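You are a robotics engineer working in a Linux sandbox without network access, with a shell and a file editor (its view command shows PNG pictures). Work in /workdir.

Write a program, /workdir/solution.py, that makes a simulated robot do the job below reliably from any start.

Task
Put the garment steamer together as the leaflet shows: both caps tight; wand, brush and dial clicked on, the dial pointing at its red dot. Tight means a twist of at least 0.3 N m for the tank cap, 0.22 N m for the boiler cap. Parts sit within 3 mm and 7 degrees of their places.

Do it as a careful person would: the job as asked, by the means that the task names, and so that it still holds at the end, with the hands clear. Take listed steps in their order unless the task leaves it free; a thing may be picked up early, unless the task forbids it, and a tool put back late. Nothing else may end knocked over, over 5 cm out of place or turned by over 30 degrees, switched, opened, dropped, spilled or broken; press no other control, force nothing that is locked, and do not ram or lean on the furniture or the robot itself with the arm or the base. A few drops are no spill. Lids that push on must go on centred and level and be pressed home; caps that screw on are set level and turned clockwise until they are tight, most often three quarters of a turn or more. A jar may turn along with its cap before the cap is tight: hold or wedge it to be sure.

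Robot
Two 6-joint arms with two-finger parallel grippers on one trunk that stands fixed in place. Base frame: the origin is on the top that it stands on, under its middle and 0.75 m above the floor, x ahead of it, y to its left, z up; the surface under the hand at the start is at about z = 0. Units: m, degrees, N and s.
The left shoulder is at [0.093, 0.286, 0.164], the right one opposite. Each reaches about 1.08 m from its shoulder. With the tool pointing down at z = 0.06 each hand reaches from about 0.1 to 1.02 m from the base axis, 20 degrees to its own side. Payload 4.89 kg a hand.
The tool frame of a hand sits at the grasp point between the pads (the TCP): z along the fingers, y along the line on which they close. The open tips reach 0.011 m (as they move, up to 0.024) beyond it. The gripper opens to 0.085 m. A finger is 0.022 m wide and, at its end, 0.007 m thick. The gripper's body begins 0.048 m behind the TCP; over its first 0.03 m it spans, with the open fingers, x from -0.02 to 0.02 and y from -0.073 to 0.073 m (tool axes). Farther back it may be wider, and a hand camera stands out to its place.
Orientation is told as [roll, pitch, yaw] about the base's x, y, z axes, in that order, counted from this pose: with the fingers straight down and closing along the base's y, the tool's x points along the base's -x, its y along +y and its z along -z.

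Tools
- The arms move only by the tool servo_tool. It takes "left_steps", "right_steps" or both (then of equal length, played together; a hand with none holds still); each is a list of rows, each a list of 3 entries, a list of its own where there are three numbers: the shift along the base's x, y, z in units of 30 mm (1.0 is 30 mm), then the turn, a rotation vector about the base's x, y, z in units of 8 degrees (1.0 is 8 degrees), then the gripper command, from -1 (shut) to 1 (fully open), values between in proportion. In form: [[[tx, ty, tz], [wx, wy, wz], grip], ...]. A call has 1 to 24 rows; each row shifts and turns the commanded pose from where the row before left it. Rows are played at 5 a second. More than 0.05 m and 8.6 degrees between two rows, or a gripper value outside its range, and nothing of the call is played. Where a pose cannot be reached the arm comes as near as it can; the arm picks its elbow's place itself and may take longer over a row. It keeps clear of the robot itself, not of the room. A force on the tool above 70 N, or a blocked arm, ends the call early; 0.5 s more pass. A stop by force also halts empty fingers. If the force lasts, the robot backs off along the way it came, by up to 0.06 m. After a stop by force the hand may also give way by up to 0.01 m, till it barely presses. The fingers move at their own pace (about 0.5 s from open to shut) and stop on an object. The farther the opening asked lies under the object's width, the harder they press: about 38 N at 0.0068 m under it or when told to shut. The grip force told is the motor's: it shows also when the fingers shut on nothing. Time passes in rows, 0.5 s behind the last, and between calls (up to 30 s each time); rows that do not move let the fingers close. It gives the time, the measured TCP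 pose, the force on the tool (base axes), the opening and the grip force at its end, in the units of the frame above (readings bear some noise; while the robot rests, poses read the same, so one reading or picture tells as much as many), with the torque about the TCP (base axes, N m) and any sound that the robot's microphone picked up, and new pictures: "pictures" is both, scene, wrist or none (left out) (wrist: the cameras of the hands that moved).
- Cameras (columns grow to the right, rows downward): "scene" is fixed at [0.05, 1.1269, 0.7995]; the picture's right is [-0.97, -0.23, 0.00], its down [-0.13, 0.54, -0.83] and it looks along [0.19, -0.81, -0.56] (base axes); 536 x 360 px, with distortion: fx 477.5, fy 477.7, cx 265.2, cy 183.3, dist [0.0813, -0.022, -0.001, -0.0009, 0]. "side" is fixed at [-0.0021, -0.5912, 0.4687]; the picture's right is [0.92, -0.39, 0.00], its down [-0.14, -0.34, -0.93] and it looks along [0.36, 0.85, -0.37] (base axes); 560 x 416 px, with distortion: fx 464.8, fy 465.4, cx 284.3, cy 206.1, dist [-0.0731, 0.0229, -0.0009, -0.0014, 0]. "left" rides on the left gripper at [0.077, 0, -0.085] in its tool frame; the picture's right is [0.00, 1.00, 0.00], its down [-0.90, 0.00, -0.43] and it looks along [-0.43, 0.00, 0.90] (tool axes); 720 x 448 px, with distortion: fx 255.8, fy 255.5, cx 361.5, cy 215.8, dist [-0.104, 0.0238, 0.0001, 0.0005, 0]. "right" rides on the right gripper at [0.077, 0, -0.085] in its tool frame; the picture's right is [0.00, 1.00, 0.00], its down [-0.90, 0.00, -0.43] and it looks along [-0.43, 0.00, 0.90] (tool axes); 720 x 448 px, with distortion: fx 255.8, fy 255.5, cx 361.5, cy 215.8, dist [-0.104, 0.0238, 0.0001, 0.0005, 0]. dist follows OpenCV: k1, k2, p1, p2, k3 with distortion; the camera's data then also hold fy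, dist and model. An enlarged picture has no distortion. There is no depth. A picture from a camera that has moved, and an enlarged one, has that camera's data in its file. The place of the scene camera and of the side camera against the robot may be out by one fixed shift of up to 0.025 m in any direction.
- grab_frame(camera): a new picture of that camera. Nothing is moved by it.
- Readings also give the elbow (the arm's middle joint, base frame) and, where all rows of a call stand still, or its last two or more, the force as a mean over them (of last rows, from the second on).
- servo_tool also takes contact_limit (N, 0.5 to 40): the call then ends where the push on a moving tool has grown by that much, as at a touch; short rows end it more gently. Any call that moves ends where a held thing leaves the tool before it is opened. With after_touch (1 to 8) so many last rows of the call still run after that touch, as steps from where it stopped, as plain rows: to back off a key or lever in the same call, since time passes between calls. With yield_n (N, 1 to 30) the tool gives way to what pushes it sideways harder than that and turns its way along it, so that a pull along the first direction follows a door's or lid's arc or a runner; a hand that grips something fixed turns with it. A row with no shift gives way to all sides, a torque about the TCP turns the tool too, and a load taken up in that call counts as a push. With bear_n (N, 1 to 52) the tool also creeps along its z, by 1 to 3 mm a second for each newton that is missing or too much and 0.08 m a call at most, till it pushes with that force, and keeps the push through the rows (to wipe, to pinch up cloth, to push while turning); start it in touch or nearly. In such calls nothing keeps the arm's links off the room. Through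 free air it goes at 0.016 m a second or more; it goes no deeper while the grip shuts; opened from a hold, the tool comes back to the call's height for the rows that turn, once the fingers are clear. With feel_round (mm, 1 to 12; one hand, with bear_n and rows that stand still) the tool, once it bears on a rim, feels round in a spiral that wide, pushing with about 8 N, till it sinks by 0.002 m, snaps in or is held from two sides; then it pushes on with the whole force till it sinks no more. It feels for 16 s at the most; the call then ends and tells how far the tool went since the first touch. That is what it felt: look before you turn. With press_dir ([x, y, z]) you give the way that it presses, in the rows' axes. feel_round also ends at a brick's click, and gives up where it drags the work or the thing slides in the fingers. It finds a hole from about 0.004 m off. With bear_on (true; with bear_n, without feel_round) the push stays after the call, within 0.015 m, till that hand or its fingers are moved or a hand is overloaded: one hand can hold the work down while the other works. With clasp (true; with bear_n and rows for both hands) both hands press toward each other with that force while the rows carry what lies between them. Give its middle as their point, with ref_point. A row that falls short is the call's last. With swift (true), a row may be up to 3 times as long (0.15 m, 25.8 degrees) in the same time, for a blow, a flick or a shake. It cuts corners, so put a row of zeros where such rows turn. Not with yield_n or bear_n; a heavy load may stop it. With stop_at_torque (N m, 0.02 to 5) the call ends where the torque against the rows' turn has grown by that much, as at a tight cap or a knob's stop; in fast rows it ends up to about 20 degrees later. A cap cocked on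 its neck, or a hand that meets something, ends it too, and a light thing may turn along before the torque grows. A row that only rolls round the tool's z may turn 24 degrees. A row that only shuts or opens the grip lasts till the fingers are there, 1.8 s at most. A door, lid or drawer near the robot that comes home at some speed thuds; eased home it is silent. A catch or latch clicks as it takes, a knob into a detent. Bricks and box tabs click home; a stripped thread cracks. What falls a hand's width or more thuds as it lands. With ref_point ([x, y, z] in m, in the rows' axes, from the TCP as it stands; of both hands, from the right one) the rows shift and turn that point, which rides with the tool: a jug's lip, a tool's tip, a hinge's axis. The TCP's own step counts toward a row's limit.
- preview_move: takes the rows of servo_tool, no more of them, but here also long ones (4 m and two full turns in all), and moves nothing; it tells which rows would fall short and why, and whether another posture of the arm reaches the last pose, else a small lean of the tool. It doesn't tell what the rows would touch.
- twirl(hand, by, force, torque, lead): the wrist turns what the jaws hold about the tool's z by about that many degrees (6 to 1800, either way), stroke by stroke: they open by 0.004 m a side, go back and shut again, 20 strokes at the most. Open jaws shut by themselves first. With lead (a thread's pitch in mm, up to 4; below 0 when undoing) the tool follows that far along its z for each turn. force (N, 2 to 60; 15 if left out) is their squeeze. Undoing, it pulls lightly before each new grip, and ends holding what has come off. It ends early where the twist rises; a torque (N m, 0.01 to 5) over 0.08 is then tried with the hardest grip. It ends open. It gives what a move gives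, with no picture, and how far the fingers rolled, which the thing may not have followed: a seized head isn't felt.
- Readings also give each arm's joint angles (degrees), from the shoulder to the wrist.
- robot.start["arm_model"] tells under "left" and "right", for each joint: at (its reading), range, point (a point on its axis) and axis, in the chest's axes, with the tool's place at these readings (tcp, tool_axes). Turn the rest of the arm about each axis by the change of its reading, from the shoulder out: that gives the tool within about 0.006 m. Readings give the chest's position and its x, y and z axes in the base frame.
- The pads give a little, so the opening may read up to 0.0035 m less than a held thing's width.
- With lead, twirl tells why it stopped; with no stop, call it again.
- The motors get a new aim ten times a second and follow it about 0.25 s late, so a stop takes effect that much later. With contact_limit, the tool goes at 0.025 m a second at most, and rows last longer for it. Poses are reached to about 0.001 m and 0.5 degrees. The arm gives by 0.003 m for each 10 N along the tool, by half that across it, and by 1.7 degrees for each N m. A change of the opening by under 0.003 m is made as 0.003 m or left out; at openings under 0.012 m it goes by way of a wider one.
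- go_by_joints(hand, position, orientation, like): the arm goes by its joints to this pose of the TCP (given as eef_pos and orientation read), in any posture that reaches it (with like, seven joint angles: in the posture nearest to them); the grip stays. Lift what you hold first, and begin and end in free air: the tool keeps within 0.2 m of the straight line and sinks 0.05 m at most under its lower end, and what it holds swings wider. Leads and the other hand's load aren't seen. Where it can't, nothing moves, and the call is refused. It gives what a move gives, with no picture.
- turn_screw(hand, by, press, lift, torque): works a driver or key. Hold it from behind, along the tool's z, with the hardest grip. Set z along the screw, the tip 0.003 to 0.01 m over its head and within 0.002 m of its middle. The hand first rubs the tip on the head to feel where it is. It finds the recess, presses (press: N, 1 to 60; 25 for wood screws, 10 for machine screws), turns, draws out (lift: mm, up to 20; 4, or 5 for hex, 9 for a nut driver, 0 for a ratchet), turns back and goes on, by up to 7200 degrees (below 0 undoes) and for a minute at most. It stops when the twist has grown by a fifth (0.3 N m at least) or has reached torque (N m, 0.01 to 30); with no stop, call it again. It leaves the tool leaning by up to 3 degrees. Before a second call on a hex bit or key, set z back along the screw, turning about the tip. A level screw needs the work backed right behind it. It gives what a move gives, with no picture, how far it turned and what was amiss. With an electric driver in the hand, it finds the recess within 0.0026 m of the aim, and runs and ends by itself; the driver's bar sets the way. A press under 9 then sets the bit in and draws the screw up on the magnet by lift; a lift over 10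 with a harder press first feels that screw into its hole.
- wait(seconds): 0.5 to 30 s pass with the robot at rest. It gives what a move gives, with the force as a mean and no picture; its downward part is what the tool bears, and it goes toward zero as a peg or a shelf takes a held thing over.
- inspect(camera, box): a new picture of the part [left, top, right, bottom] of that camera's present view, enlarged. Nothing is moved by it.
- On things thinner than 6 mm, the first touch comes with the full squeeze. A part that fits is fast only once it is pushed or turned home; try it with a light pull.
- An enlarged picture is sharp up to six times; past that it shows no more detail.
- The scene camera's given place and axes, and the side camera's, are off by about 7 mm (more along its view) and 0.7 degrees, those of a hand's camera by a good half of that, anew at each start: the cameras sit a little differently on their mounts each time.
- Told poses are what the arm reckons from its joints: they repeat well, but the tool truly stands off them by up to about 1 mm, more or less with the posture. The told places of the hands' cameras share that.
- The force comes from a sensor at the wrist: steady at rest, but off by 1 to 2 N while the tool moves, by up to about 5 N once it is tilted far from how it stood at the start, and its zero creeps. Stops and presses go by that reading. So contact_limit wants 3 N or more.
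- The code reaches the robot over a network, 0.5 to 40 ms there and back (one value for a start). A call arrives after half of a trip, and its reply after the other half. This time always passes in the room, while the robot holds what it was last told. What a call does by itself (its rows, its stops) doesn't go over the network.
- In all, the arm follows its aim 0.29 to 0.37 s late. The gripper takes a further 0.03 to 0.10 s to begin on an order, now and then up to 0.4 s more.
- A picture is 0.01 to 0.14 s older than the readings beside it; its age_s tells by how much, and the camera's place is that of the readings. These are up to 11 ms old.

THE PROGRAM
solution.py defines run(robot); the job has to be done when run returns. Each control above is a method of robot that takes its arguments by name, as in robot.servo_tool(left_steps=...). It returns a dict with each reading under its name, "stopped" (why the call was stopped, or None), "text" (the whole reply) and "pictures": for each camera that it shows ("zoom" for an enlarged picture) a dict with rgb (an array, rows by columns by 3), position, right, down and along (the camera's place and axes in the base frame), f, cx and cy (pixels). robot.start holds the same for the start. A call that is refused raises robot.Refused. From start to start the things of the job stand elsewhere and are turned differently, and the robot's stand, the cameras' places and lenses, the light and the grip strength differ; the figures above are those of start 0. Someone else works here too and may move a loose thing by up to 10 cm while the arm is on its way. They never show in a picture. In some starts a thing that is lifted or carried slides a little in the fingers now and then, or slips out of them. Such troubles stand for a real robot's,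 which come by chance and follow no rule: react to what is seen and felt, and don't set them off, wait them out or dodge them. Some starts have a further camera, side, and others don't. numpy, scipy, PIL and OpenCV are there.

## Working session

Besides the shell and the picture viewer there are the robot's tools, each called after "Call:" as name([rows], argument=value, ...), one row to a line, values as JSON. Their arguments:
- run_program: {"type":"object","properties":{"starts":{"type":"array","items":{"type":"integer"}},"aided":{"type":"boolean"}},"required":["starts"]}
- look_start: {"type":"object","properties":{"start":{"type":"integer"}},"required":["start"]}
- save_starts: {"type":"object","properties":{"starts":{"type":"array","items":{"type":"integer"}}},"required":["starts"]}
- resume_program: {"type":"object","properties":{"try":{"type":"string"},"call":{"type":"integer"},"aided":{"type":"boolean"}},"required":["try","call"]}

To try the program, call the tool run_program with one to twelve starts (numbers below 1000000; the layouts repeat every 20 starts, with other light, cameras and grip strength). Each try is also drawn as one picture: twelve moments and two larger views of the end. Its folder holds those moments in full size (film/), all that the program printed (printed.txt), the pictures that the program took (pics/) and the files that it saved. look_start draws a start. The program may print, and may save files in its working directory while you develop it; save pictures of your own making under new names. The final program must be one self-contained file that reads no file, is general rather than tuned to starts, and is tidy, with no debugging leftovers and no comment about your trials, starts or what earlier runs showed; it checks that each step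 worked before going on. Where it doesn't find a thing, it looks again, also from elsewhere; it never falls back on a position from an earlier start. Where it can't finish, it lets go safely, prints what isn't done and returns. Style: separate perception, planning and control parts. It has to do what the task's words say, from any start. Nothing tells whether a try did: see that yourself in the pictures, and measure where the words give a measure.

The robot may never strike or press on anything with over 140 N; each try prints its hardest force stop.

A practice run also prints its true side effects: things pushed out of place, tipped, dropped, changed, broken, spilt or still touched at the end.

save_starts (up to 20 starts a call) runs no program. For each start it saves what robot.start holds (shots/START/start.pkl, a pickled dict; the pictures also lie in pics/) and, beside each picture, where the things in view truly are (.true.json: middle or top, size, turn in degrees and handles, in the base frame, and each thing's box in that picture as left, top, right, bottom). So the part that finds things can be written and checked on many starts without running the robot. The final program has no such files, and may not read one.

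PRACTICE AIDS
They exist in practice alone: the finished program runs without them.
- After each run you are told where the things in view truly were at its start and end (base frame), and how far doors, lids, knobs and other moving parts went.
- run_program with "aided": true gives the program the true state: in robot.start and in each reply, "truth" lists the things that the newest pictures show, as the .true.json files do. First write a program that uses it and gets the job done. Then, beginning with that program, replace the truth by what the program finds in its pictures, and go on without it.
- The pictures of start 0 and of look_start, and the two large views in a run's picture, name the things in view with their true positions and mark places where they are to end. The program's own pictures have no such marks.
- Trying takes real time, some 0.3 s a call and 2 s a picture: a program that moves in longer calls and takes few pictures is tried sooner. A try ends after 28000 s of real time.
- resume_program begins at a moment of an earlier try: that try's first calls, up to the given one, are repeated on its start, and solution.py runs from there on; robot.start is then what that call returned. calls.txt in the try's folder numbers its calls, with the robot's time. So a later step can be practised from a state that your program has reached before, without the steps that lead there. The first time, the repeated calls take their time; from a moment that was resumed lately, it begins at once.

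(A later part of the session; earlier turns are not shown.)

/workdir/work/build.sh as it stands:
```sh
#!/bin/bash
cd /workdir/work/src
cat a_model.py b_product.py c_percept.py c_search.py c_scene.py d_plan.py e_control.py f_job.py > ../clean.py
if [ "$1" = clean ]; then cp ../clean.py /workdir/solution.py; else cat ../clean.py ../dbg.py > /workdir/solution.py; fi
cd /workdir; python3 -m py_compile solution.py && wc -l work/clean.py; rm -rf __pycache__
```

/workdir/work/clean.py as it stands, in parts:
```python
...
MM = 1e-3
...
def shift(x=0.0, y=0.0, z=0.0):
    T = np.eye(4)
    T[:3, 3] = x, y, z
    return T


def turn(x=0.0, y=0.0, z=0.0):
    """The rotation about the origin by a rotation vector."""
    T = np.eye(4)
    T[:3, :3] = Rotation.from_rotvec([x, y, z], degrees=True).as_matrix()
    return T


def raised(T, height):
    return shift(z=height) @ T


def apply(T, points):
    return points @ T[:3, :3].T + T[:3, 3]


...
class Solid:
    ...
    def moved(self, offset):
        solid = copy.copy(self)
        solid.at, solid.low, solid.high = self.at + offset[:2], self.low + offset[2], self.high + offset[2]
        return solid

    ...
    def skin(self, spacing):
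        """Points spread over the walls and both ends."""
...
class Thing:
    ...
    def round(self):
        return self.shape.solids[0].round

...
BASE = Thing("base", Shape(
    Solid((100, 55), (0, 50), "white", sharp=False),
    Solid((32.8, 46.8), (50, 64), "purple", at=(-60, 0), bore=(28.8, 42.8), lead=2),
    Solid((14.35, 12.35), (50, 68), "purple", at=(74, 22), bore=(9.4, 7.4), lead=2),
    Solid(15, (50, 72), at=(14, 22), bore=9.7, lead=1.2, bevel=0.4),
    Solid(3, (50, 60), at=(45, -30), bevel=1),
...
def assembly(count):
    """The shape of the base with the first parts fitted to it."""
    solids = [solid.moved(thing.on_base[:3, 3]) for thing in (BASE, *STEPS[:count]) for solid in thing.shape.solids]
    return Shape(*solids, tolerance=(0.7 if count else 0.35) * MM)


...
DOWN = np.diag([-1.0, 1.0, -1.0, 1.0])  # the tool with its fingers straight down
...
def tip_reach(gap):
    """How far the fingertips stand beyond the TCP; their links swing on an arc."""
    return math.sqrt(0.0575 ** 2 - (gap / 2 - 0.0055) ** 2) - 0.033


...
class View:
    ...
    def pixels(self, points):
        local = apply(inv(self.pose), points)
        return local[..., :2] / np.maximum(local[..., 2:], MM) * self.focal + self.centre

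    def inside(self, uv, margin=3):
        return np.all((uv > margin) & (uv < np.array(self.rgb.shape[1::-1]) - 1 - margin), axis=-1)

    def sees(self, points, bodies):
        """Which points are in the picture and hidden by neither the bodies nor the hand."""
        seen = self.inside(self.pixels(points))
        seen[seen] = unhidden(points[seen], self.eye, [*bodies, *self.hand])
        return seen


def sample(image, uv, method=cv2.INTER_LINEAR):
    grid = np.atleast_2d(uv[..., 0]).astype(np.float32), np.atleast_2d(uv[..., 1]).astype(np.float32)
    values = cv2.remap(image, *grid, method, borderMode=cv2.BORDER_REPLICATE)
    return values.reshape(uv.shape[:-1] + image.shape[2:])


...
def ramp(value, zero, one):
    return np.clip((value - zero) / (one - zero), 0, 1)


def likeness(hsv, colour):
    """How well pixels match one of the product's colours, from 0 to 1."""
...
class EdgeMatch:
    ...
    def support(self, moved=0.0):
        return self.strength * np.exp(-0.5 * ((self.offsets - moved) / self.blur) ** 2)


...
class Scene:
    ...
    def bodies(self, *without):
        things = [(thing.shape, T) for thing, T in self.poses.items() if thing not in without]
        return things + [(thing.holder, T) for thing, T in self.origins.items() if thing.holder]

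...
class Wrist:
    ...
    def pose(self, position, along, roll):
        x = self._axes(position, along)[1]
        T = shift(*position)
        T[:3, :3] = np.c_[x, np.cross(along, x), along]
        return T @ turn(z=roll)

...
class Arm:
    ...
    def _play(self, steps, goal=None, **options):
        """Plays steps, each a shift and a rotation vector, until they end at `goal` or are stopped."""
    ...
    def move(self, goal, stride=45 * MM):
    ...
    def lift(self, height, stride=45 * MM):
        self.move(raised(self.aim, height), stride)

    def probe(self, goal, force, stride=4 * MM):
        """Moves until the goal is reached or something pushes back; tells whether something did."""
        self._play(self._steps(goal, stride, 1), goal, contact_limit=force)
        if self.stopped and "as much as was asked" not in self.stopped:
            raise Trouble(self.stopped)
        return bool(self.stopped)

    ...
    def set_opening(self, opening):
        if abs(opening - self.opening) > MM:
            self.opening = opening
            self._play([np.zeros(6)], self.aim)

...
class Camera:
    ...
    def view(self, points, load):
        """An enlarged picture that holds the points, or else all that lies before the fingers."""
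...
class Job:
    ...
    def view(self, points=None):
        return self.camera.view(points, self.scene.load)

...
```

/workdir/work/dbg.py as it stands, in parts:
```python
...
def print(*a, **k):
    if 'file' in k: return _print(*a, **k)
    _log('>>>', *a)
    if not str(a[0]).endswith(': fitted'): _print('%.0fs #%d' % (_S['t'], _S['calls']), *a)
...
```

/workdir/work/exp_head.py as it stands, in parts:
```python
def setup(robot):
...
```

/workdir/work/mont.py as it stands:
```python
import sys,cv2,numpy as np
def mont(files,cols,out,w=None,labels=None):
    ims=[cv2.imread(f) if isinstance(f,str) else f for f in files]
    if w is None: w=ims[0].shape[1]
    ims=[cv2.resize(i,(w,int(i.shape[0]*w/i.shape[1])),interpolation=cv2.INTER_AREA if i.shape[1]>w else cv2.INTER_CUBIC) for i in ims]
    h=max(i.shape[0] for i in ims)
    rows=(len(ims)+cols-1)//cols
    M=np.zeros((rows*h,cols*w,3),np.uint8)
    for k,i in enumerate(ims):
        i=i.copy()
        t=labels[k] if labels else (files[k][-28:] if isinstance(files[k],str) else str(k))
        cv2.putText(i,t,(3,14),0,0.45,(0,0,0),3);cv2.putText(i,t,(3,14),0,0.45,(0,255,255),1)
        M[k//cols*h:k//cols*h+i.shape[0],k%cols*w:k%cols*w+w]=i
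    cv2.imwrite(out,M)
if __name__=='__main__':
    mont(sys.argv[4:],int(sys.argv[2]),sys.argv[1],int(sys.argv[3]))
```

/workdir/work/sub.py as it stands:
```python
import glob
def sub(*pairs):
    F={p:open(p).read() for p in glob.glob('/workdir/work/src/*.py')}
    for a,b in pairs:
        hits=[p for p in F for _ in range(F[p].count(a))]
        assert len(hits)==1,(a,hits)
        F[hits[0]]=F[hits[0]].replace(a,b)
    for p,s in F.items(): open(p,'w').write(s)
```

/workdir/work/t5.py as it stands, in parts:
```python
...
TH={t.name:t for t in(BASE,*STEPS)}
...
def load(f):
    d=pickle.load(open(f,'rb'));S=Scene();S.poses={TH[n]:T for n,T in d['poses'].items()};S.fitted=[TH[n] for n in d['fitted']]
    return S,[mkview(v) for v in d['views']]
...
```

View /workdir/work/m.png

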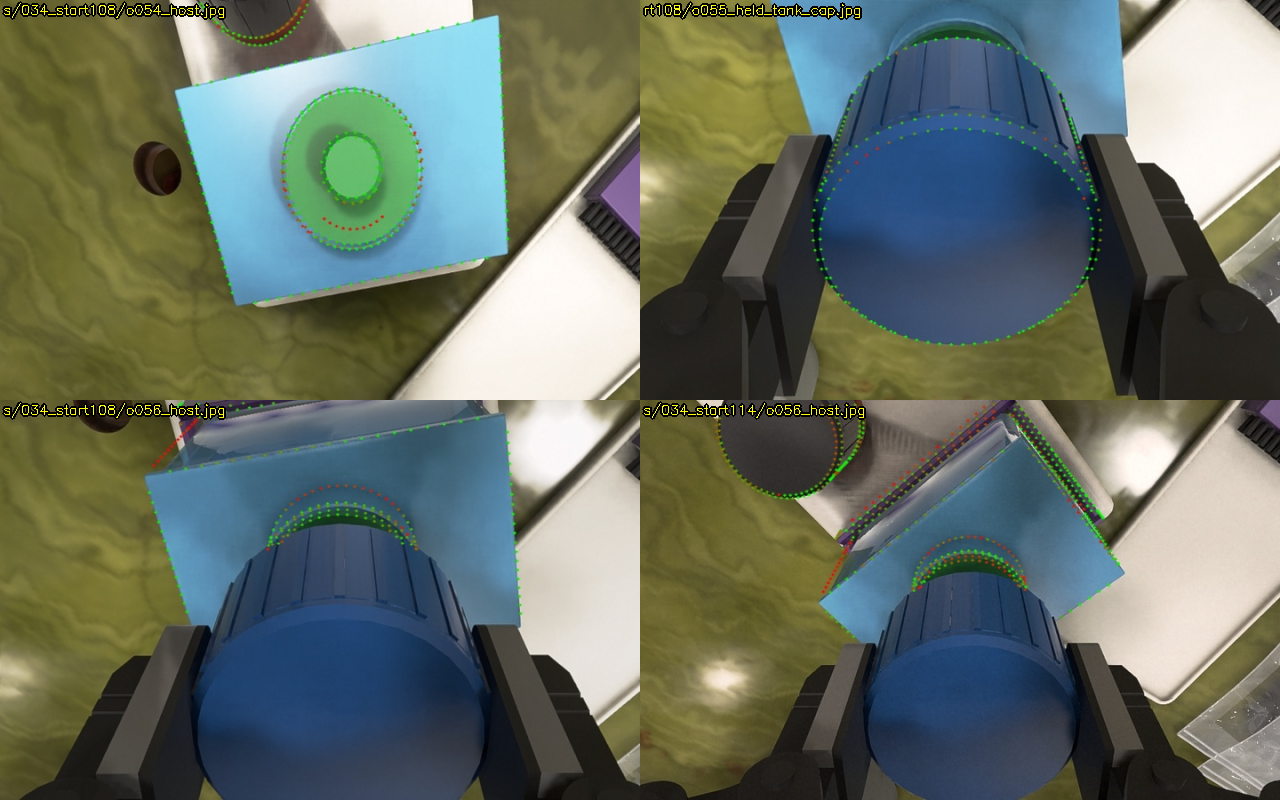

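```bash
cd /workdir/work; cat t5.py | head -40
```

```text
import pickle,sys,time
exec(open('/workdir/work/clean.py').read())
sys.path.insert(0,'/workdir/work');import mont
TH={t.name:t for t in(BASE,*STEPS)}
def desc(T): return '(%.1f %.1f %.1f yaw %.1f tilt %.1f)'%(*(T[:3,3]*1e3),heading(T[:,0]),angle_between(T[:3,2],UP))
def overlay(shape,T,v,others=(),k=1.5):
    m=EdgeMatch(v,shape,T,others);im=cv2.resize(v.rgb[:,:,::-1],None,fx=k,fy=k)
    if len(m.points)<3:return im
    m.measure(T,0.35*MM);s=m.support().max(1)
    for u,g in zip(v.pixels(m.world),s): cv2.circle(im,tuple(np.round(((u+.5)*k-.5)*16).astype(int).tolist()),20,(0,int(255*g),int(255*(1-g))),-1,cv2.LINE_AA,4)
    return im
def mkview(v):
    P=v['pose'];return View(dict(rgb=cv2.imdecode(v['png'],1),f=v['focal'][0],fy=v['focal'][1],cx=v['centre'][0],cy=v['centre'][1],position=P[:3,3],right=P[:3,0],down=P[:3,1],along=P[:3,2]),np.eye(4),[(gripper(v['gap']),v['tool'])]+[(TH[n].shape,T) for n,T in v.get('held',[])])
def load(f):
    d=pickle.load(open(f,'rb'));S=Scene();S.poses={TH[n]:T for n,T in d['poses'].items()};S.fitted=[TH[n] for n in d['fitted']]
    return S,[mkview(v) for v in d['views']]
if __name__=='__main__':
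    S,V=load(sys.argv[1]);part=TH[sys.argv[2]];t=time.time()
    P=Planes(V,1.5)
    for c in P.candidates(part,shift(z=3*MM),4):
        sc,T=measure(part.shape,c,V,S.bodies(part),(3,3,3,1,1,3),3);print(desc(c),desc(T),np.round(sc,2),round(time.time()-t,1))
```

```bash
cd /workdir/work; cat > t19.py <<'E'
from t5 import *
import glob
def colours(shape,T,view,others):
    painted = np.nonzero(shape.paint != "")[0]
    painted = painted[::len(painted) // 300 + 1]
    inner, paint = apply(T, shape.middle + 0.93 * (shape.skin[painted] - shape.middle)), shape.paint[painted]
    seen = view.sees(apply(T, shape.skin[painted]), [(shape, T), *others])
    hsv = sample(view.hsv, view.pixels(inner), cv2.INTER_NEAREST)
    return {str(c):(int((seen&(paint==c)).sum()),round(float(likeness(hsv[seen & (paint == c)], c).mean()),2),np.median(hsv[seen&(paint==c)],0).round(2).tolist()) for c in set(paint[seen])}
for f in sys.argv[1:]:
    S,V=load(f);W=assembly(len(S.fitted))
    for v in V: print(f[-22:],colours(W,S.poses[BASE],v,S.bodies(BASE,*S.fitted)))
E
python3 t19.py ../runs/034_start108/c056.pkl ../runs/034_start109/c059.pkl ../runs/034_start115/c059.pkl
```

```text
/034_start108/c056.pkl {'black': (3, 1.0, [33.619998931884766, 0.10999999940395355, 0.27000001072883606]), 'white': (6, 0.5, [35.880001068115234, 0.30000001192092896, 0.8100000023841858]), 'red': (2, 0.5, [22.450000762939453, 0.3199999928474426, 0.30000001192092896]), 'green': (3, 0.67, [128.5500030517578, 0.4399999976158142, 0.75]), 'sky': (12, 0.62, [196.52999877929688, 0.41999998688697815, 0.8700000047683716])}
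/034_start108/c056.pkl {'green': (2, 0.0, [202.66000366210938, 0.5400000214576721, 0.4099999964237213]), 'purple': (1, 0.0, [349.8500061035156, 0.09000000357627869, 0.3799999952316284]), 'sky': (15, 0.4, [205.61000061035156, 0.36000001430511475, 0.5299999713897705])}
/034_start109/c059.pkl {'black': (4, 1.0, [35.380001068115234, 0.03999999910593033, 0.3700000047683716]), 'white': (8, 0.91, [51.779998779296875, 0.029999999329447746, 0.6299999952316284]), 'red': (3, 0.0, [12.460000038146973, 0.23999999463558197, 0.30000001192092896]), 'green': (3, 0.67, [134.32000732421875, 0.4699999988079071, 0.550000011920929]), 'sky': (12, 0.75, [203.9600067138672, 0.4699999988079071, 0.7099999785423279])}
/034_start109/c059.pkl {'white': (2, 0.97, [128.5399932861328, 0.15000000596046448, 0.47999998927116394]), 'purple': (4, 0.0, [61.59000015258789, 0.029999999329447746, 0.38999998569488525]), 'green': (2, 0.0, [203.05999755859375, 0.5799999833106995, 0.3400000035762787]), 'sky': (20, 0.37, [207.66000366210938, 0.25, 0.41999998688697815])}
/034_start115/c059.pkl {'black': (8, 0.96, [17.31999969482422, 0.11999999731779099, 0.3799999952316284]), 'white': (8, 1.0, [16.1200008392334, 0.11999999731779099, 0.5799999833106995]), 'purple': (1, 1.0, [286.2099914550781, 0.33000001311302185, 0.3499999940395355]), 'red': (3, 0.0, [13.510000228881836, 0.1899999976158142, 0.3499999940395355]), 'green': (3, 0.67, [126.22000122070312, 0.41999998688697815, 0.6200000047683716]), 'sky': (12, 0.48, [202.91000366210938, 0.4000000059604645, 0.8100000023841858])}
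/034_start115/c059.pkl {'white': (10, 0.63, [25.459999084472656, 0.1599999964237213, 0.5]), 'purple': (3, 0.1, [254.22999572753906, 0.09000000357627869, 0.699999988079071]), 'sky': (27, 0.91, [207.94000244140625, 0.4399999976158142, 0.6000000238418579])}
```

```bash
cd /workdir/work; cp clean.py old_clean.py; python3 - <<'E'
from sub import sub
sub(("""        self.skin = np.concatenate(skins)
""","""        self.skin = np.concatenate(skins)
        self.under_skin = np.concatenate([skin + 0.07 * (skin.mean(0) - skin) for skin in skins])
"""),
('''def agreement(shape, T, views, others):
    """How well the views show the shape at this pose, from 0 to 1; each counts by how much it sees."""
    painted = np.nonzero(shape.paint != "")[0]
    painted = painted[::len(painted) // 300 + 1]
    inner, paint = apply(T, shape.middle + 0.93 * (shape.skin[painted] - shape.middle)), shape.paint[painted]
    total, count = 0.0, 0
''','''def colour_match(shape, T, view, others):
    """How well the painted faces in a view have their colours; a colour of which little shows counts less."""
    skin = apply(T, shape.skin)
    shown = np.nonzero((shape.paint != "") & view.inside(view.pixels(skin)))[0]
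    shown = shown[::len(shown) // 300 + 1]
    shown = shown[view.sees(skin[shown], [(shape, T), *others])]
    if not len(shown):
        return 1.0
    hsv = sample(view.hsv, view.pixels(apply(T, shape.under_skin[shown])), cv2.INTER_NEAREST)
    colours, counts = np.unique(shape.paint[shown], return_counts=True)
    matches = [likeness(hsv[shape.paint[shown] == colour], colour).mean() for colour in colours]
    return np.average(matches, weights=np.minimum(counts, 15))


def agreement(shape, T, views, others):
    """How well the views show the shape at this pose, from 0 to 1; each counts by how much it sees."""
    total, count = 0.0, 0
'''),
("""            seen = view.sees(apply(T, shape.skin[painted]), [(shape, T), *others])
            hsv = sample(view.hsv, view.pixels(inner), cv2.INTER_NEAREST)
            colours = [likeness(hsv[seen & (paint == c)], c).mean() for c in set(paint[seen])]
            total += match.support().max(1).sum() * ramp(np.mean(colours) if colours else 1.0, 0.1, 0.6)
""","""            total += match.support().max(1).sum() * ramp(colour_match(shape, T, view, others), 0.1, 0.6)
"""))
E
./build.sh; cat > t20.py <<'E'
from t5 import *
import glob,re
def old(shape,T,view,others):
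    painted = np.nonzero(shape.paint != "")[0]
    painted = painted[::len(painted) // 300 + 1]
    inner, paint = apply(T, shape.middle + 0.93 * (shape.skin[painted] - shape.middle)), shape.paint[painted]
    seen = view.sees(apply(T, shape.skin[painted]), [(shape, T), *others])
    hsv = sample(view.hsv, view.pixels(inner), cv2.INTER_NEAREST)
    c=[likeness(hsv[seen & (paint == c)], c).mean() for c in set(paint[seen])]
    return np.mean(c) if c else 1
R=collections.defaultdict(list)
for d in sorted(glob.glob(sys.argv[1])):
    for l in open(d+'/log.txt'):
        m=re.search(r'#\d+ (host|confirm) (.*?) (True|False) \(([-\d.]+) ([-\d.]+) ([-\d.]+) yaw ([-\d.]+) tilt ([-\d.]+)\).*? o(\d+)',l)
        if not m: continue
        S,V=load(d+'/c%03d.pkl'%int(m[9]));v=V[-1]
        if m[1]=='host':
            sh,T,o=assembly(len(S.fitted)),S.poses[BASE],S.bodies(BASE,*S.fitted);key='host%d'%len(S.fitted)
        else:
            if m[3]=='False' or float(m[8])>1: continue
            p=TH[m[2]];sh,o=p.shape,S.bodies(p);T=shift(*[float(m[i])*MM for i in(4,5,6)])@turn(z=float(m[7]));key=m[2]
        R[key].append((old(sh,T,v,o),colour_match(sh,T,v,o),d[-3:]+':'+m[9]))
for k,r in R.items():
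    a=np.array([x[:2] for x in r]);print('%-15s n%3d old min %.2f p10 %.2f med %.2f | new min %.2f p10 %.2f med %.2f'%(k,len(a),*np.percentile(a[:,0],[0,10,50]),*np.percentile(a[:,1],[0,10,50])),r[a[:,1].argmin()][2])
E
python3 t20.py '../runs/034_*'; python3 t20.py '../runs/026_*'
```

```text
1665 work/clean.py
limescale trap  n 40 old min 0.97 p10 0.98 med 1.00 | new min 0.98 p10 0.99 med 1.00 111:3
host0           n 36 old min 0.44 p10 0.49 med 0.58 | new min 0.76 p10 0.81 med 0.88 114:5
seal ring       n 45 old min 0.94 p10 0.96 med 1.00 | new min 0.94 p10 0.96 med 1.00 111:17
host1           n 33 old min 0.59 p10 0.67 med 0.74 | new min 0.75 p10 0.81 med 0.87 108:15
boiler cap      n 34 old min 0.98 p10 1.00 med 1.00 | new min 0.98 p10 1.00 med 1.00 111:18
host2           n 33 old min 0.35 p10 0.40 med 0.72 | new min 0.56 p10 0.63 med 0.85 115:27
dial            n 44 old min 0.65 p10 0.75 med 0.91 | new min 0.65 p10 0.74 med 0.92 114:34
host3           n 33 old min 0.34 p10 0.50 med 0.59 | new min 0.70 p10 0.74 med 0.82 112:29
water tank      n 33 old min 0.65 p10 0.68 med 0.73 | new min 0.64 p10 0.68 med 0.72 115:39
host4           n 33 old min 0.51 p10 0.52 med 0.63 | new min 0.74 p10 0.82 med 0.89 116:38
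filter          n 33 old min 0.77 p10 0.98 med 1.00 | new min 0.79 p10 0.98 med 1.00 113:44
host5           n 33 old min 0.54 p10 0.65 med 0.83 | new min 0.71 p10 0.78 med 0.87 110:46
tank cap        n 33 old min 0.57 p10 0.75 med 0.98 | new min 0.57 p10 0.74 med 0.98 115:55
host6           n 43 old min 0.12 p10 0.14 med 0.62 | new min 0.58 p10 0.68 med 0.80 107:59
wand            n 30 old min 0.99 p10 1.00 med 1.00 | new min 0.99 p10 1.00 med 1.00 114:60
host7           n 30 old min 0.58 p10 0.66 med 0.73 | new min 0.74 p10 0.74 med 0.81 107:66
brush           n 30 old min 0.95 p10 0.97 med 0.99 | new min 0.88 p10 0.89 med 0.95 112:74
host8           n 30 old min 0.40 p10 0.50 med 0.76 | new min 0.72 p10 0.76 med 0.87 117:75
limescale trap  n 38 old min 0.97 p10 0.98 med 1.00 | new min 0.98 p10 0.99 med 1.00 t81:3
host0           n 36 old min 0.50 p10 0.52 med 0.58 | new min 0.72 p10 0.81 med 0.88 t81:8
seal ring       n 40 old min 0.94 p10 0.95 med 1.00 | new min 0.94 p10 0.95 med 1.00 t81:17
host1           n 36 old min 0.60 p10 0.65 med 0.73 | new min 0.74 p10 0.78 med 0.89 t81:16
boiler cap      n 37 old min 0.99 p10 1.00 med 1.00 | new min 0.99 p10 1.00 med 1.00 t79:18
host2           n 36 old min 0.34 p10 0.39 med 0.72 | new min 0.49 p10 0.60 med 0.88 t72:27
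dial            n 59 old min 0.60 p10 0.67 med 0.93 | new min 0.59 p10 0.67 med 0.93 t81:34
host3           n 40 old min 0.46 p10 0.54 med 0.62 | new min 0.65 p10 0.74 med 0.82 t81:40
water tank      n 33 old min 0.54 p10 0.67 med 0.79 | new min 0.53 p10 0.67 med 0.79 t79:45
host4           n 33 old min 0.49 p10 0.53 med 0.62 | new min 0.76 p10 0.82 med 0.87 t72:44
filter          n 33 old min 0.85 p10 0.96 med 1.00 | new min 0.88 p10 0.99 med 1.00 t80:44
host5           n 33 old min 0.54 p10 0.62 med 0.80 | new min 0.74 p10 0.79 med 0.89 t75:48
tank cap        n 33 old min 0.61 p10 0.78 med 0.99 | new min 0.61 p10 0.78 med 0.99 t84:52
host6           n 33 old min 0.38 p10 0.47 med 0.61 | new min 0.58 p10 0.69 med 0.81 t80:57
wand            n 33 old min 0.91 p10 0.96 med 1.00 | new min 0.92 p10 0.96 med 1.00 t74:66
host7           n 33 old min 0.58 p10 0.64 med 0.73 | new min 0.58 p10 0.74 med 0.82 t84:62
brush           n 33 old min 0.95 p10 0.97 med 0.99 | new min 0.84 p10 0.91 med 0.95 t79:77
host8           n 35 old min 0.46 p10 0.58 med 0.75 | new min 0.61 p10 0.73 med 0.87 t80:72
```

```bash
cd /workdir/work; cat > margins.py <<'E'
import glob,re,sys,collections,numpy as np
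R=collections.defaultdict(list)
for d in sorted(glob.glob(sys.argv[1])):
    s=d.split('start')[1]
    for l in open(d+'/log.txt'):
        m=re.search(r'#\d+ (host|confirm) (.*?) (True|False) \(.*?\) \[(.*?)\] o(\d+)',l)
        if m: R[m[1]+' '+m[2]].append((float(m[4].split(',')[-1]),s+':o'+m[5]))
        m=re.search(r'#\d+ load (.*?) ([\d.]+) moved.* o(\d+)',l)
        if m: R['load '+m[1]].append((float(m[2]),s+':o'+m[3]))
        m=re.search(r'found (.*?) \(.*\) ([\d.]+)',l)
        if m: R['found '+m[1]].append((float(m[2]),s))
        m=re.search(r'face (.*?) (True|False) \(.*\) ([\d.]+)',l)
        if m and m[2]=='True': R['face '+m[1]].append((float(m[3]),s))
        if 'missing' in l and '[]' not in l: print(s,l.strip()[:100])
for k,r in sorted(R.items()):
    r.sort();print('%-24s med %.2f'%(k,r[len(r)//2][0]),' '.join('%.2f(%s)'%x for x in r[:3]))
E
python3 margins.py '../runs/034_*'
```

```text
confirm boiler cap       med 0.78 0.03(117:o19) 0.66(116:o19) 0.67(110:o25)
confirm brush            med 0.86 0.75(113:o68) 0.76(112:o68) 0.78(114:o68)
confirm dial             med 0.73 0.64(107:o27) 0.64(110:o27) 0.67(117:o30)
confirm filter           med 0.76 0.65(108:o44) 0.65(116:o44) 0.67(110:o44)
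confirm limescale trap   med 0.79 0.65(109:o3) 0.66(112:o3) 0.68(115:o5)
confirm seal ring        med 0.82 0.61(118:o21) 0.64(118:o11) 0.65(116:o11)
confirm tank cap         med 0.80 0.62(110:o58) 0.65(116:o58) 0.66(107:o60)
confirm wand             med 0.81 0.65(112:o66) 0.67(116:o66) 0.69(110:o66)
confirm water tank       med 0.68 0.57(116:o36) 0.61(107:o36) 0.61(107:o42)
face brush               med 0.74 0.69(115) 0.71(117) 0.72(114)
face dial                med 0.75 0.50(114) 0.58(114) 0.62(108)
face wand                med 0.72 0.70(114) 0.71(109) 0.71(110)
face water tank          med 0.89 0.86(109) 0.87(110) 0.88(107)
found boiler cap         med 0.71 0.61(118) 0.66(110) 0.69(116)
found brush              med 0.78 0.73(118) 0.74(107) 0.74(110)
found dial               med 0.60 0.50(116) 0.52(118) 0.56(110)
found filter             med 0.66 0.57(116) 0.58(118) 0.61(110)
found limescale trap     med 0.64 0.50(118) 0.54(116) 0.56(110)
found seal ring          med 0.79 0.70(118) 0.76(116) 0.78(107)
found tank cap           med 0.63 0.54(116) 0.54(118) 0.55(110)
found wand               med 0.52 0.48(108) 0.48(114) 0.49(118)
found water tank         med 0.65 0.59(118) 0.60(110) 0.60(116)
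host base                med 0.83 0.52(116:o29) 0.56(110:o24) 0.56(114:o29)
host wand                med 0.81 0.37(115:o75) 0.52(110:o72) 0.56(110:o70)
host water tank          med 0.77 0.04(108:o60) 0.05(108:o56) 0.05(108:o64)
load boiler cap          med 0.75 0.64(116:o20) 0.68(107:o20) 0.69(107:o22)
load brush               med 0.81 0.76(107:o71) 0.76(112:o69) 0.77(109:o72)
load dial                med 0.76 0.71(108:o30) 0.71(110:o28) 0.71(112:o28)
load filter              med 0.71 0.60(107:o45) 0.62(115:o48) 0.62(116:o45)
load limescale trap      med 0.70 0.64(114:o4) 0.64(117:o4) 0.65(110:o6)
load seal ring           med 0.65 0.58(114:o12) 0.59(114:o14) 0.60(116:o12)
load tank cap            med 0.80 0.75(116:o53) 0.76(107:o55) 0.76(108:o77)
load wand                med 0.64 0.49(110:o61) 0.52(110:o63) 0.54(112:o61)
load water tank          med 0.64 0.54(115:o40) 0.57(114:o37) 0.57(116:o37)
```

```bash
cd /workdir/work; ls -lt e*.py exp_head.py | head -5; cat exp_head.py e10.py e11.py; cat ../runs/027_start38/printed.txt ../runs/028_start38/printed.txt | cut -c1-200; grep -n "" ../runs/034_start118/log.txt | sed -n '/#52 /,/#70 /p' | cut -c1-190
```

```text
-rw-r--r-- 1 agent agent  613 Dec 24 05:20 e11.py
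-rw-r--r-- 1 agent agent  534 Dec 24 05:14 e10.py
-rw-r--r-- 1 agent agent  154 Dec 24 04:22 e9.py
-rw-r--r-- 1 agent agent  767 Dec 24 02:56 exp_head.py
-rw-r--r-- 1 agent agent  767 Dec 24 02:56 exp_head.py

def setup(robot):
    import pickle
    class R:
        start=dict(pickle.load(open('/workdir/shots/18/start.pkl','rb')),**{k:v for k,v in robot.start.items() if k not in('arm_model','pictures')});Refused=robot.Refused
        def __getattr__(s,n):
            def f(**k):
                r=getattr(robot,n)(**k);R.last=r;return r
            return f
    arm=Arm(R(),'right');arm.opening=arm.gap
    def say(t):
        r=R.last;print(t,(arm.pose[:3,3]*1e3).round(1),r['right_orientation'],round(arm.gap*1e3,1),r['right_gripper_force'],'F',r['right_ft_force'],'T',r['right_wrist_torque'],(r['stopped'] or '')[:70],[l for l in arm.text.split('\n') if l.startswith('heard')])
    def pic(): robot.inspect(camera='right',box=[260,170,460,330])
    return arm,say,pic
def run(robot):
    arm,say,pic=setup(robot)
    arm.set_opening(50*MM)
    arm.move(shift(.2794,-.0509,.046)@turn(z=90)@DOWN);pic()
    arm.probe(raised(arm.aim,-.02),4,3*MM);say('touch')
    for g in (45,40,25): arm.set_opening(g*MM);say('shut')
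    def rock(a,n,bear):
        arm._play([np.r_[0,0,0,a/n*arm.pose[:3,0]]]*n,bear_n=bear,ref_point=(arm.pose[:3,2]*tip_reach(.042)).tolist());say('rock %d'%a);pic()
    for a in (5,5,5,-15,-5,-5,-5,15): rock(a,max(abs(a)//2,3),22)
    for i in range(3): arm.lift(4*MM);say('up');pic()
def run(robot):
    arm,say,pic=setup(robot)
    cx,cy=.2794,-.0509
    for side in (1,-1):
        # finger A in the hole on `side` of the rim, finger B outside the ring on the other side
        inner=2.8*side; outer=-25*side
        arm.set_opening(28*MM)
        arm.move(shift(cx,cy+(inner+outer)/2*MM,.046)@turn(z=0)@DOWN);pic()
        arm.probe(raised(arm.aim,-.0165),4,3*MM);say('down');pic()
        for g in (24,20,16,5): arm.set_opening(g*MM);say('shut %d'%g)
        pic();robot.wait(seconds=3);arm._play([np.zeros(6)]);say('wait');pic()
        arm.set_opening(28*MM);arm.lift(.018);say('up');pic()
touch [279.4 -50.3  30.5] [-0.3, -0.1, 90.1] 49.6 0.0 F [0.7, -0.4, 0.8] T [0.07, 0.09, 0.02] stopped in row 7 (right hand): the force on the tool changed by as muc []
shut [279.5 -50.1  31. ] [-0.2, -0.1, 90.1] 44.9 0.3 F [-0.1, -0.5, 2.7] T [0.04, 0.13, 0.01]  []
shut [279.2 -50.1  31.4] [-0.1, -0.1, 90.3] 42.0 7.6 F [-1.2, -1.1, 5.3] T [0.06, 0.1, 0.11]  []
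shut [279.2 -50.2  31.5] [-0.1, -0.1, 90.0] 42.0 33.5 F [-0.5, -0.4, 4.2] T [0.07, 0.03, -0.5]  []
rock 5 [273.3 -49.1  34.3] [-5.5, -0.1, 89.8] 32.8 32.3 F [-21.9, -0.4, 31.7] T [0.03, -0.29, -0.69]  []
rock 5 [272.8 -49.1  34.8] [-6.5, -0.3, 90.1] 24.0 1.1 F [-1.9, -0.2, 2.1] T [0.17, 0.16, 0.01] stopped in row 3 (right hand): the held thing left the tool; the comma []
rock 5 [271.4 -48.6  35.2] [-11.3, -0.1, 90.2] 24.5 2.7 F [-7.9, -5.4, 22.5] T [-0.13, 0.4, 0.04]  []
rock -15 [277.7 -48.3  31.9] [3.0, -0.4, 90.2] 27.5 7.8 F [-3.6, -3.6, 17.3] T [-0.11, 0.06, 0.04]  []
rock -5 [278.8 -47.7  31.9] [8.1, -0.3, 90.5] 26.4 2.4 F [-3.8, -0.7, 4.6] T [-0.03, 0.21, 0.04] stopped in row 3 (right hand): the held thing left the tool; the comma []
rock -5 [280.8 -47.6  28.9] [13.1, 0.0, 90.4] 28.7 9.6 F [-4.8, -1.0, 19.5] T [-0.11, 0.31, 0.0]  []
rock -5 [281.9 -48.   26.9] [18.4, -0.1, 90.5] 29.2 9.1 F [-4.8, -4.0, 21.5] T [-0.13, 0.52, 0.03]  []
rock 15 [276.8 -48.   31.7] [3.5, -0.1, 90.3] 26.4 2.9 F [-3.3, -4.5, 23.9] T [-0.15, 0.56, 0.02]  []
Traceback (most recent call last):
  File "solution.py", line 1645, in run
    for i in range(3): arm.lift(4*MM);say('up');pic()
                       ~~~~~~~~^^^^^^
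  File "solution.py", line 1238, in lift
    self.move(raised(self.aim, height), stride)
    ~~~~~~~~~^^^^^^^^^^^^^^^^^^^^^^^^^^^^^^^^^^
  File "solution.py", line 1231, in move
    raise Trouble(self.stopped)
<run_path>.Trouble: stopped in row 1 (right hand): the held thing left the tool; the commanded pose is now the measured one
down [279.2 -61.8  30.3] [-0.3, -0.3, 0.0] 27.5 0.0 F [0.6, -1.0, 0.5] T [0.05, -0.07, 0.0] stopped in row 6 (right hand): the force on the tool changed by as muc []
shut 24 [279.2 -61.8  30.3] [-0.3, -0.3, 0.0] 23.6 0.1 F [-0.4, -0.7, 0.0] T [0.09, -0.05, 0.02]  []
shut 20 [279.2 -61.7  30.3] [-0.3, -0.3, 0.1] 22.4 9.8 F [0.6, 0.2, 0.0] T [0.03, 0.03, 0.09]  []
shut 16 [279.2 -61.6  30. ] [-0.4, -0.3, 0.4] 22.4 21.2 F [1.0, -0.5, -1.0] T [0.04, -0.15, 0.1]  []
shut 5 [279.6 -61.7  30.1] [-0.4, -0.5, 0.6] 21.9 35.1 F [1.4, -0.3, 0.0] T [0.07, -0.25, 0.3]  []
wait [279.6 -61.7  30. ] [-0.4, -0.5, 0.6] 21.9 34.9 F [1.1, -0.4, -0.1] T [0.07, -0.27, 0.3]  []
up [278.9 -62.   48.8] [0.0, 0.1, 0.1] 28.1 0.0 F [0.5, -0.7, 0.0] T [0.1, 0.08, 0.0]  []
down [278.8 -39.1  29.9] [0.2, 0.3, -0.3] 28.1 0.0 F [0.4, 0.0, 0.3] T [0.0, 0.06, 0.02]  []
shut 24 [278.7 -39.5  30.1] [0.2, 0.3, -0.3] 24.0 0.3 F [0.2, -1.0, 0.1] T [0.02, 0.02, 0.03]  []
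shut 20 [278.7 -39.6  30.1] [0.2, 0.4, -0.2] 22.4 7.9 F [-0.3, -0.4, 0.0] T [-0.01, 0.02, 0.11]  []
shut 16 [278.5 -39.6  30.4] [0.3, 0.8, 0.1] 21.9 21.5 F [-0.6, -0.1, 1.1] T [-0.02, 0.16, 0.19]  []
shut 5 [278.9 -39.4  30.2] [0.4, 0.4, 0.0] 22.4 35.2 F [-1.7, 0.0, 1.4] T [-0.06, 0.12, 0.29]  []
wait [278.9 -39.4  30.3] [0.4, 0.5, 0.0] 21.9 34.7 F [-1.8, -0.7, 2.7] T [-0.02, 0.21, 0.28]  []
up [278.8 -39.7  47.5] [0.4, 0.4, -0.4] 27.5 0.1 F [0.6, -0.3, -0.4] T [0.04, 0.11, 0.01]  []
52:  92.8 #52     . servo 2  [238.1, -11.4, 66.9] [0.4, 0.0, 135.0] F [1.3, 0.4, -0.6] Tz -0.01 gap 24.7 0.2 
53:  92.8 #53 confirm seal ring True (278.2 -51.9 4.1 yaw -0.0 tilt 0.0) [0.82] o10  
54:  94.2 #54     . servo 1  [238.1, -11.4, 67.0] [0.3, -0.1, 135.0] F [1.2, 0.8, -0.4] Tz 0.0 gap 53.6 0.1 
55:  97.3 #55     . servo 12  [278.2, -51.6, 67.5] [0.2, -0.2, 44.9] F [0.4, 0.2, 0.7] Tz -0.01 gap 53.6 0.1 
56:  98.1 #56     . servo 1  [278.2, -51.3, 48.0] [0.1, -0.2, 45.0] F [0.9, 0.6, -0.3] Tz -0.01 gap 53.6 0.0 
57:  98.1 #57 confirm seal ring True (278.3 -51.8 5.0 yaw 0.0 tilt 0.0) [0.77, 0.64] o11  
58:  99.8 #58     . servo 4 {'contact_limit': 6} [278.3, -50.9, 30.7] [0.1, -0.2, 45.0] F [0.5, 0.2, -0.5] Tz 0.0 gap 53.6 0.1 
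59: 100.9 #59     . servo 1  [278.3, -50.9, 30.7] [0.1, -0.2, 45.0] F [0.7, -0.1, -0.4] Tz 0.01 gap 47.6 0.1 
60: 101.9 #60     . servo 1  [278.4, -51.0, 30.7] [0.2, -0.2, 45.0] F [0.7, -0.1, -0.1] Tz -0.01 gap 41.6 0.5 
61: 103.0 #61     . servo 1  [277.6, -51.0, 30.5] [0.0, -0.2, 44.4] F [-0.1, 0.6, 0.3] Tz -0.4 gap 40.8 21.3 
62: 103.8 #62     . servo 1  [277.6, -51.0, 30.5] [0.1, -0.2, 44.6] F [0.3, -0.5, -0.7] Tz -0.56 gap 40.3 34.5 
63: 104.7 #63     . servo 1  [277.6, -51.1, 30.5] [0.0, 0.0, 44.3] F [0.8, 0.2, -0.4] Tz -0.4 gap 40.3 34.4 
64: 105.5 #64     . servo 1  [277.4, -51.8, 36.2] [0.4, 0.2, 44.3] F [-0.4, -1.0, -2.7] Tz -0.44 gap 40.3 33.6 
65: 106.3 #65     . servo 1  [277.4, -51.7, 30.8] [0.0, -0.1, 44.8] F [0.9, 1.7, -3.0] Tz 0.66 gap 40.8 34.2 
66: 107.4 #66     . servo 1  [277.4, -51.6, 30.7] [0.0, -0.2, 45.0] F [0.8, -0.5, -0.4] Tz -0.01 gap 52.8 0.0 
67: 108.4 #67     . servo 2  [277.5, -51.7, 51.1] [0.0, -0.2, 45.0] F [0.4, 0.0, -0.6] Tz -0.03 gap 52.8 0.0 
68: 108.4 #67 >>> seal ring: it is stuck fast where it lies
69: 110.9 #68     . servo 9 {'contact_limit': 10} [278.2, -51.7, 90.6] [0.0, -0.2, 45.0] F [-0.7, -0.3, -0.5] Tz -0.02 gap 52.8 0.1 
70: 113.7 #69     . servo 10  [249.1, -1.8, 90.6] [0.1, 0.1, 120.2] F [0.6, -0.7, -0.5] Tz -0.02 gap 52.8 0.0 
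71: 114.6 #70     . servo 1  [249.2, -2.5, 68.2] [0.1, 0.0, 120.2] F [0.7, 0.4, 0.2] Tz -0.02 gap 52.8 0.1 
```

```bash
cd /workdir; python3 work/mont.py work/m.png 2 640 runs/034_start118/o010* runs/034_start118/o011* runs/034_start118/o012* runs/034_start118/o013*
```

```text
(no output)
```

View /workdir/work/m.png

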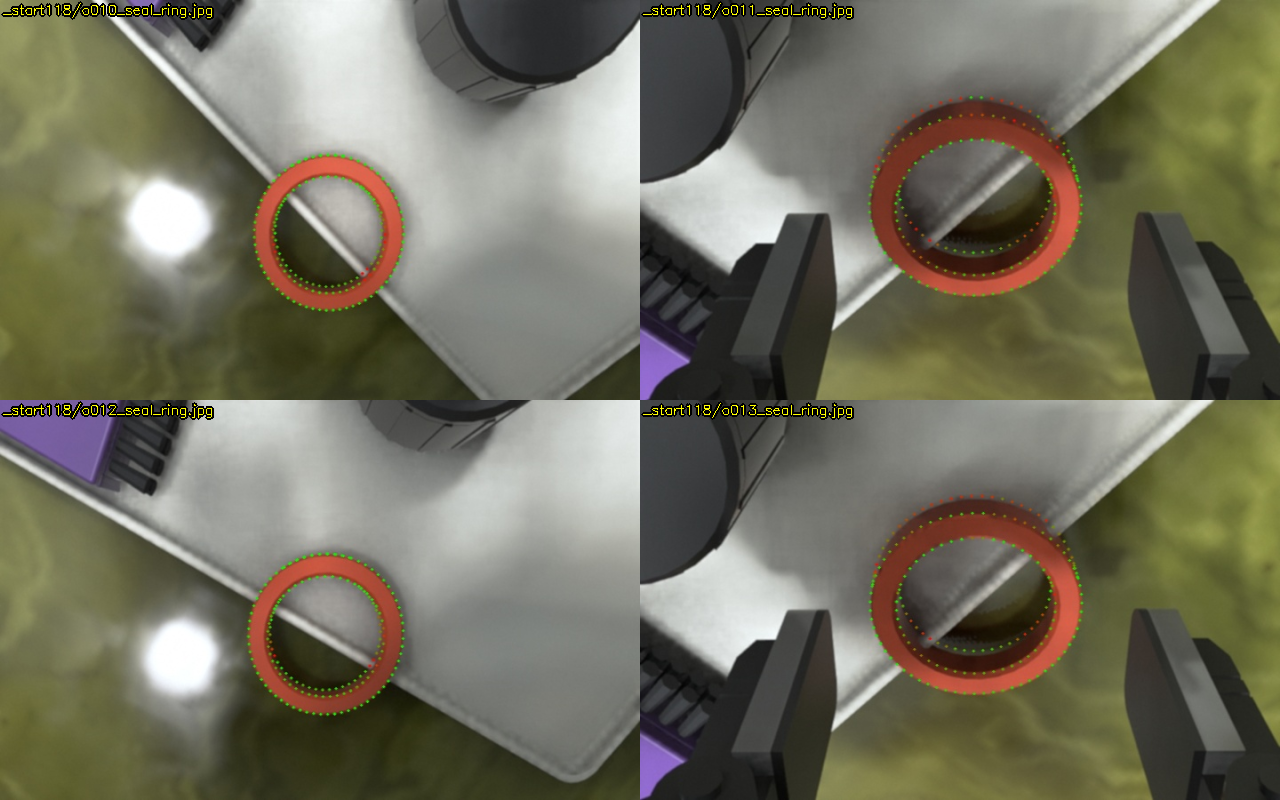

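```bash
cd /workdir/work; cat > e12.py <<'E'
def run(robot):
    arm,say,pic=setup(robot)
    cx,cy=.2785,-.0515
    arm.set_opening(38*MM)
    tipsmid=np.array([cx,cy-.0043,.0085])
    goal=shift(*tipsmid)@turn(x=11)@DOWN@shift(z=-tip_reach(.038))
    arm.move(raised(arm.aim,.03));arm.move(raised(goal,.045));arm.move(raised(goal,.012),10*MM);pic()
    arm.probe(raised(goal,-.004),4,2*MM);say('touch');pic()
    def rock(a,n,bear):
        ref=arm.pose[:3,2]*tip_reach(.038)-np.array([0,.02,0])
        arm._play([np.r_[0,0,0,a/n,0,0]]*n,bear_n=bear,ref_point=ref.tolist());say('rock %d'%a);pic()
    for a in (0,-2,-2,-2,-2,8): rock(a,6,50)
    arm.lift(.02);say('up');pic()
    arm.move(shift(cx-.05,cy,.06)@DOWN);robot.inspect(camera='right',box=[220,80,500,300])
E
cat clean.py exp_head.py e12.py > ../solution.py
```

```text
(no output)
```

Call:
resume_program(try="034_start118", call=56)

```text
start 118: the program ran to its end; ended at 120 s after 23 calls; force stops 0; side effects: none; picture: runs/035_start118/film.png
truly, at the start (base frame, m): steamer base middle [0.311, 0.165, 0.036], turned -172.0 degrees; limescale trap middle [0.245, 0.328, 0.032], turned -90.0 degrees; seal ring middle [0.279, -0.052, 0.009], turned -30.0 degrees; water tank middle [0.415, 0.3, 0.045], turned -90.0 degrees; filter cartridge middle [0.33, 0.326, 0.039], turned -90.0 degrees; boiler cap middle [0.288, -0.12, 0.022], turned 0.0 degrees; steam dial middle [0.211, 0.282, 0.012], turned -140.0 degrees; tank cap middle [0.285, 0.28, 0.02], turned -90.0 degrees; steam wand middle [0.425, -0.1, 0.072], turned -90.0 degrees; fabric brush middle [0.357, -0.1, 0.013], turned -90.0 degrees; front flap middle [0.57, 0.533, 0.295], turned to 0.0 degrees (shut 0.0, open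 90.0); front flap middle [0.572, 0.537, 0.211], turned to 0.0 degrees (shut 0.0, open 90.0); front flap middle [0.575, 0.523, 0.379], turned to 0.0 degrees (shut 0.0, open 90.0); front flap middle [0.578, 0.54, 0.127], turned to 0.0 degrees (shut 0.0, open 90.0); front flap middle [0.569, 0.506, 0.462], turned to 0.0 degrees (shut 0.0, open 90.0); steamer leaflet middle [0.69, 0.108, 0.3], turned -90.0 degrees
truly, at the end (base frame, m): steamer base middle [0.311, 0.165, 0.036], turned -172.0 degrees; limescale trap middle [0.3, 0.141, 0.06], turned -102.0 degrees; seal ring middle [0.28, -0.048, 0.009], turned -31.0 degrees; water tank middle [0.415, 0.3, 0.045], turned -90.0 degrees; filter cartridge middle [0.33, 0.326, 0.039], turned -90.0 degrees; boiler cap middle [0.287, -0.117, 0.022], turned -1.0 degrees; steam dial middle [0.211, 0.282, 0.012], turned -140.0 degrees; tank cap middle [0.285, 0.28, 0.02], turned -90.0 degrees; steam wand middle [0.425, -0.099, 0.072], turned -91.0 degrees; fabric brush middle [0.357, -0.098, 0.013], turned -91.0 degrees; wand tray middle [0.325, -0.097, 0.011], turned -91.0 degrees; bagged black top middle [0.307, -0.334, 0.014], turned -92.0 degrees; bagged grey top middle [0.279, -0.341, 0.033], turned -91.0 degrees; bagged light blue top middle [0.279, -0.372, 0.048], turned -88.0 degrees; tank tray middle [0.325, 0.3, 0.012], turned -90.0 degrees; bagged rainbow top middle [0.335, -0.412, 0.065], turned -93.0 degrees
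truly, parts that move: front flap turns from 0 (shut) to 90 (open) degrees: 0 at the start, 0 to 0 on the way, 0 at the end; front flap turns from 0 (shut) to 90 (open) degrees: 0 at the start, 0 to 0 on the way, 0 at the end; front flap turns from 0 (shut) to 90 (open) degrees: 0 at the start, 0 to 0 on the way, 0 at the end; front flap turns from 0 (shut) to 90 (open) degrees: 0 at the start, 0 to 0 on the way, 0 at the end; front flap turns from 0 (shut) to 90 (open) degrees: 0 at the start, 0 to 0 on the way, 0 at the end; front flap turns from 0 (shut) to 90 (open) degrees: 0 at the start, 0 to 0 on the way, 0 at the end; front flap turns from 0 (shut) to 90 (open) degrees: 0 at the start, 0 to 0 on the way, 0 at the end; mailer box lid turns from 0 (shut) to 112 (open) degrees: -0 at the start, -0 to -0 on the way, -0 at the end
touch [278.7 -60.1  31.6] [11.0, 0.3, 0.3] 37.7 0.2 F [-0.9, 0.0, 1.4] T [0.03, 0.05, 0.02] stopped in row 9 (right hand): the force on the tool changed by as muc []
rock 0 [278.8 -59.   29.9] [10.3, -0.1, 0.0] 41.1 11.3 F [-7.8, -12.8, 47.2] T [-0.73, 0.29, -0.05]  []
rock -2 [279.6 -57.   29.8] [8.9, -0.2, -0.7] 41.6 11.2 F [-7.1, -8.4, 49.0] T [-0.37, 0.33, -0.4]  []
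rock -2 [280.2 -55.1  29.3] [7.1, -0.3, -0.1] 42.4 17.3 F [-4.2, -8.7, 50.6] T [-0.45, 0.11, 0.09]  []
rock -2 [279.8 -58.3  26.7] [3.2, -0.3, 0.8] 42.1 11.9 F [-2.4, -18.1, 45.4] T [-1.42, 0.03, 0.46]  []
rock -2 [280.1 -56.6  26.3] [1.5, -0.3, 0.4] 42.1 12.7 F [-4.2, -15.7, 48.7] T [-1.1, 0.23, 0.23]  []
rock 8 [280.3 -59.4  27.8] [5.1, -0.2, 0.8] 37.7 0.0 F [-1.2, -0.8, 4.4] T [0.07, 0.07, 0.14] stopped in row 5 (right hand): the held thing left the tool; the comma []
up [279.9 -60.2  46.5] [5.1, -0.3, 0.6] 36.9 0.1 F [0.4, 0.1, -0.2] T [-0.02, 0.06, -0.01]  []
```

```bash
cd /workdir; python3 work/mont.py work/m.png 3 430 $(ls runs/035_start118/pics/*zoom*.png runs/035_start118/pics/*zoom*.jpg 2>/dev/null | tail -9); ls runs/035_start118/pics | tail -3
```

```text
093_zoom.png
095_zoom.json
095_zoom.png
```

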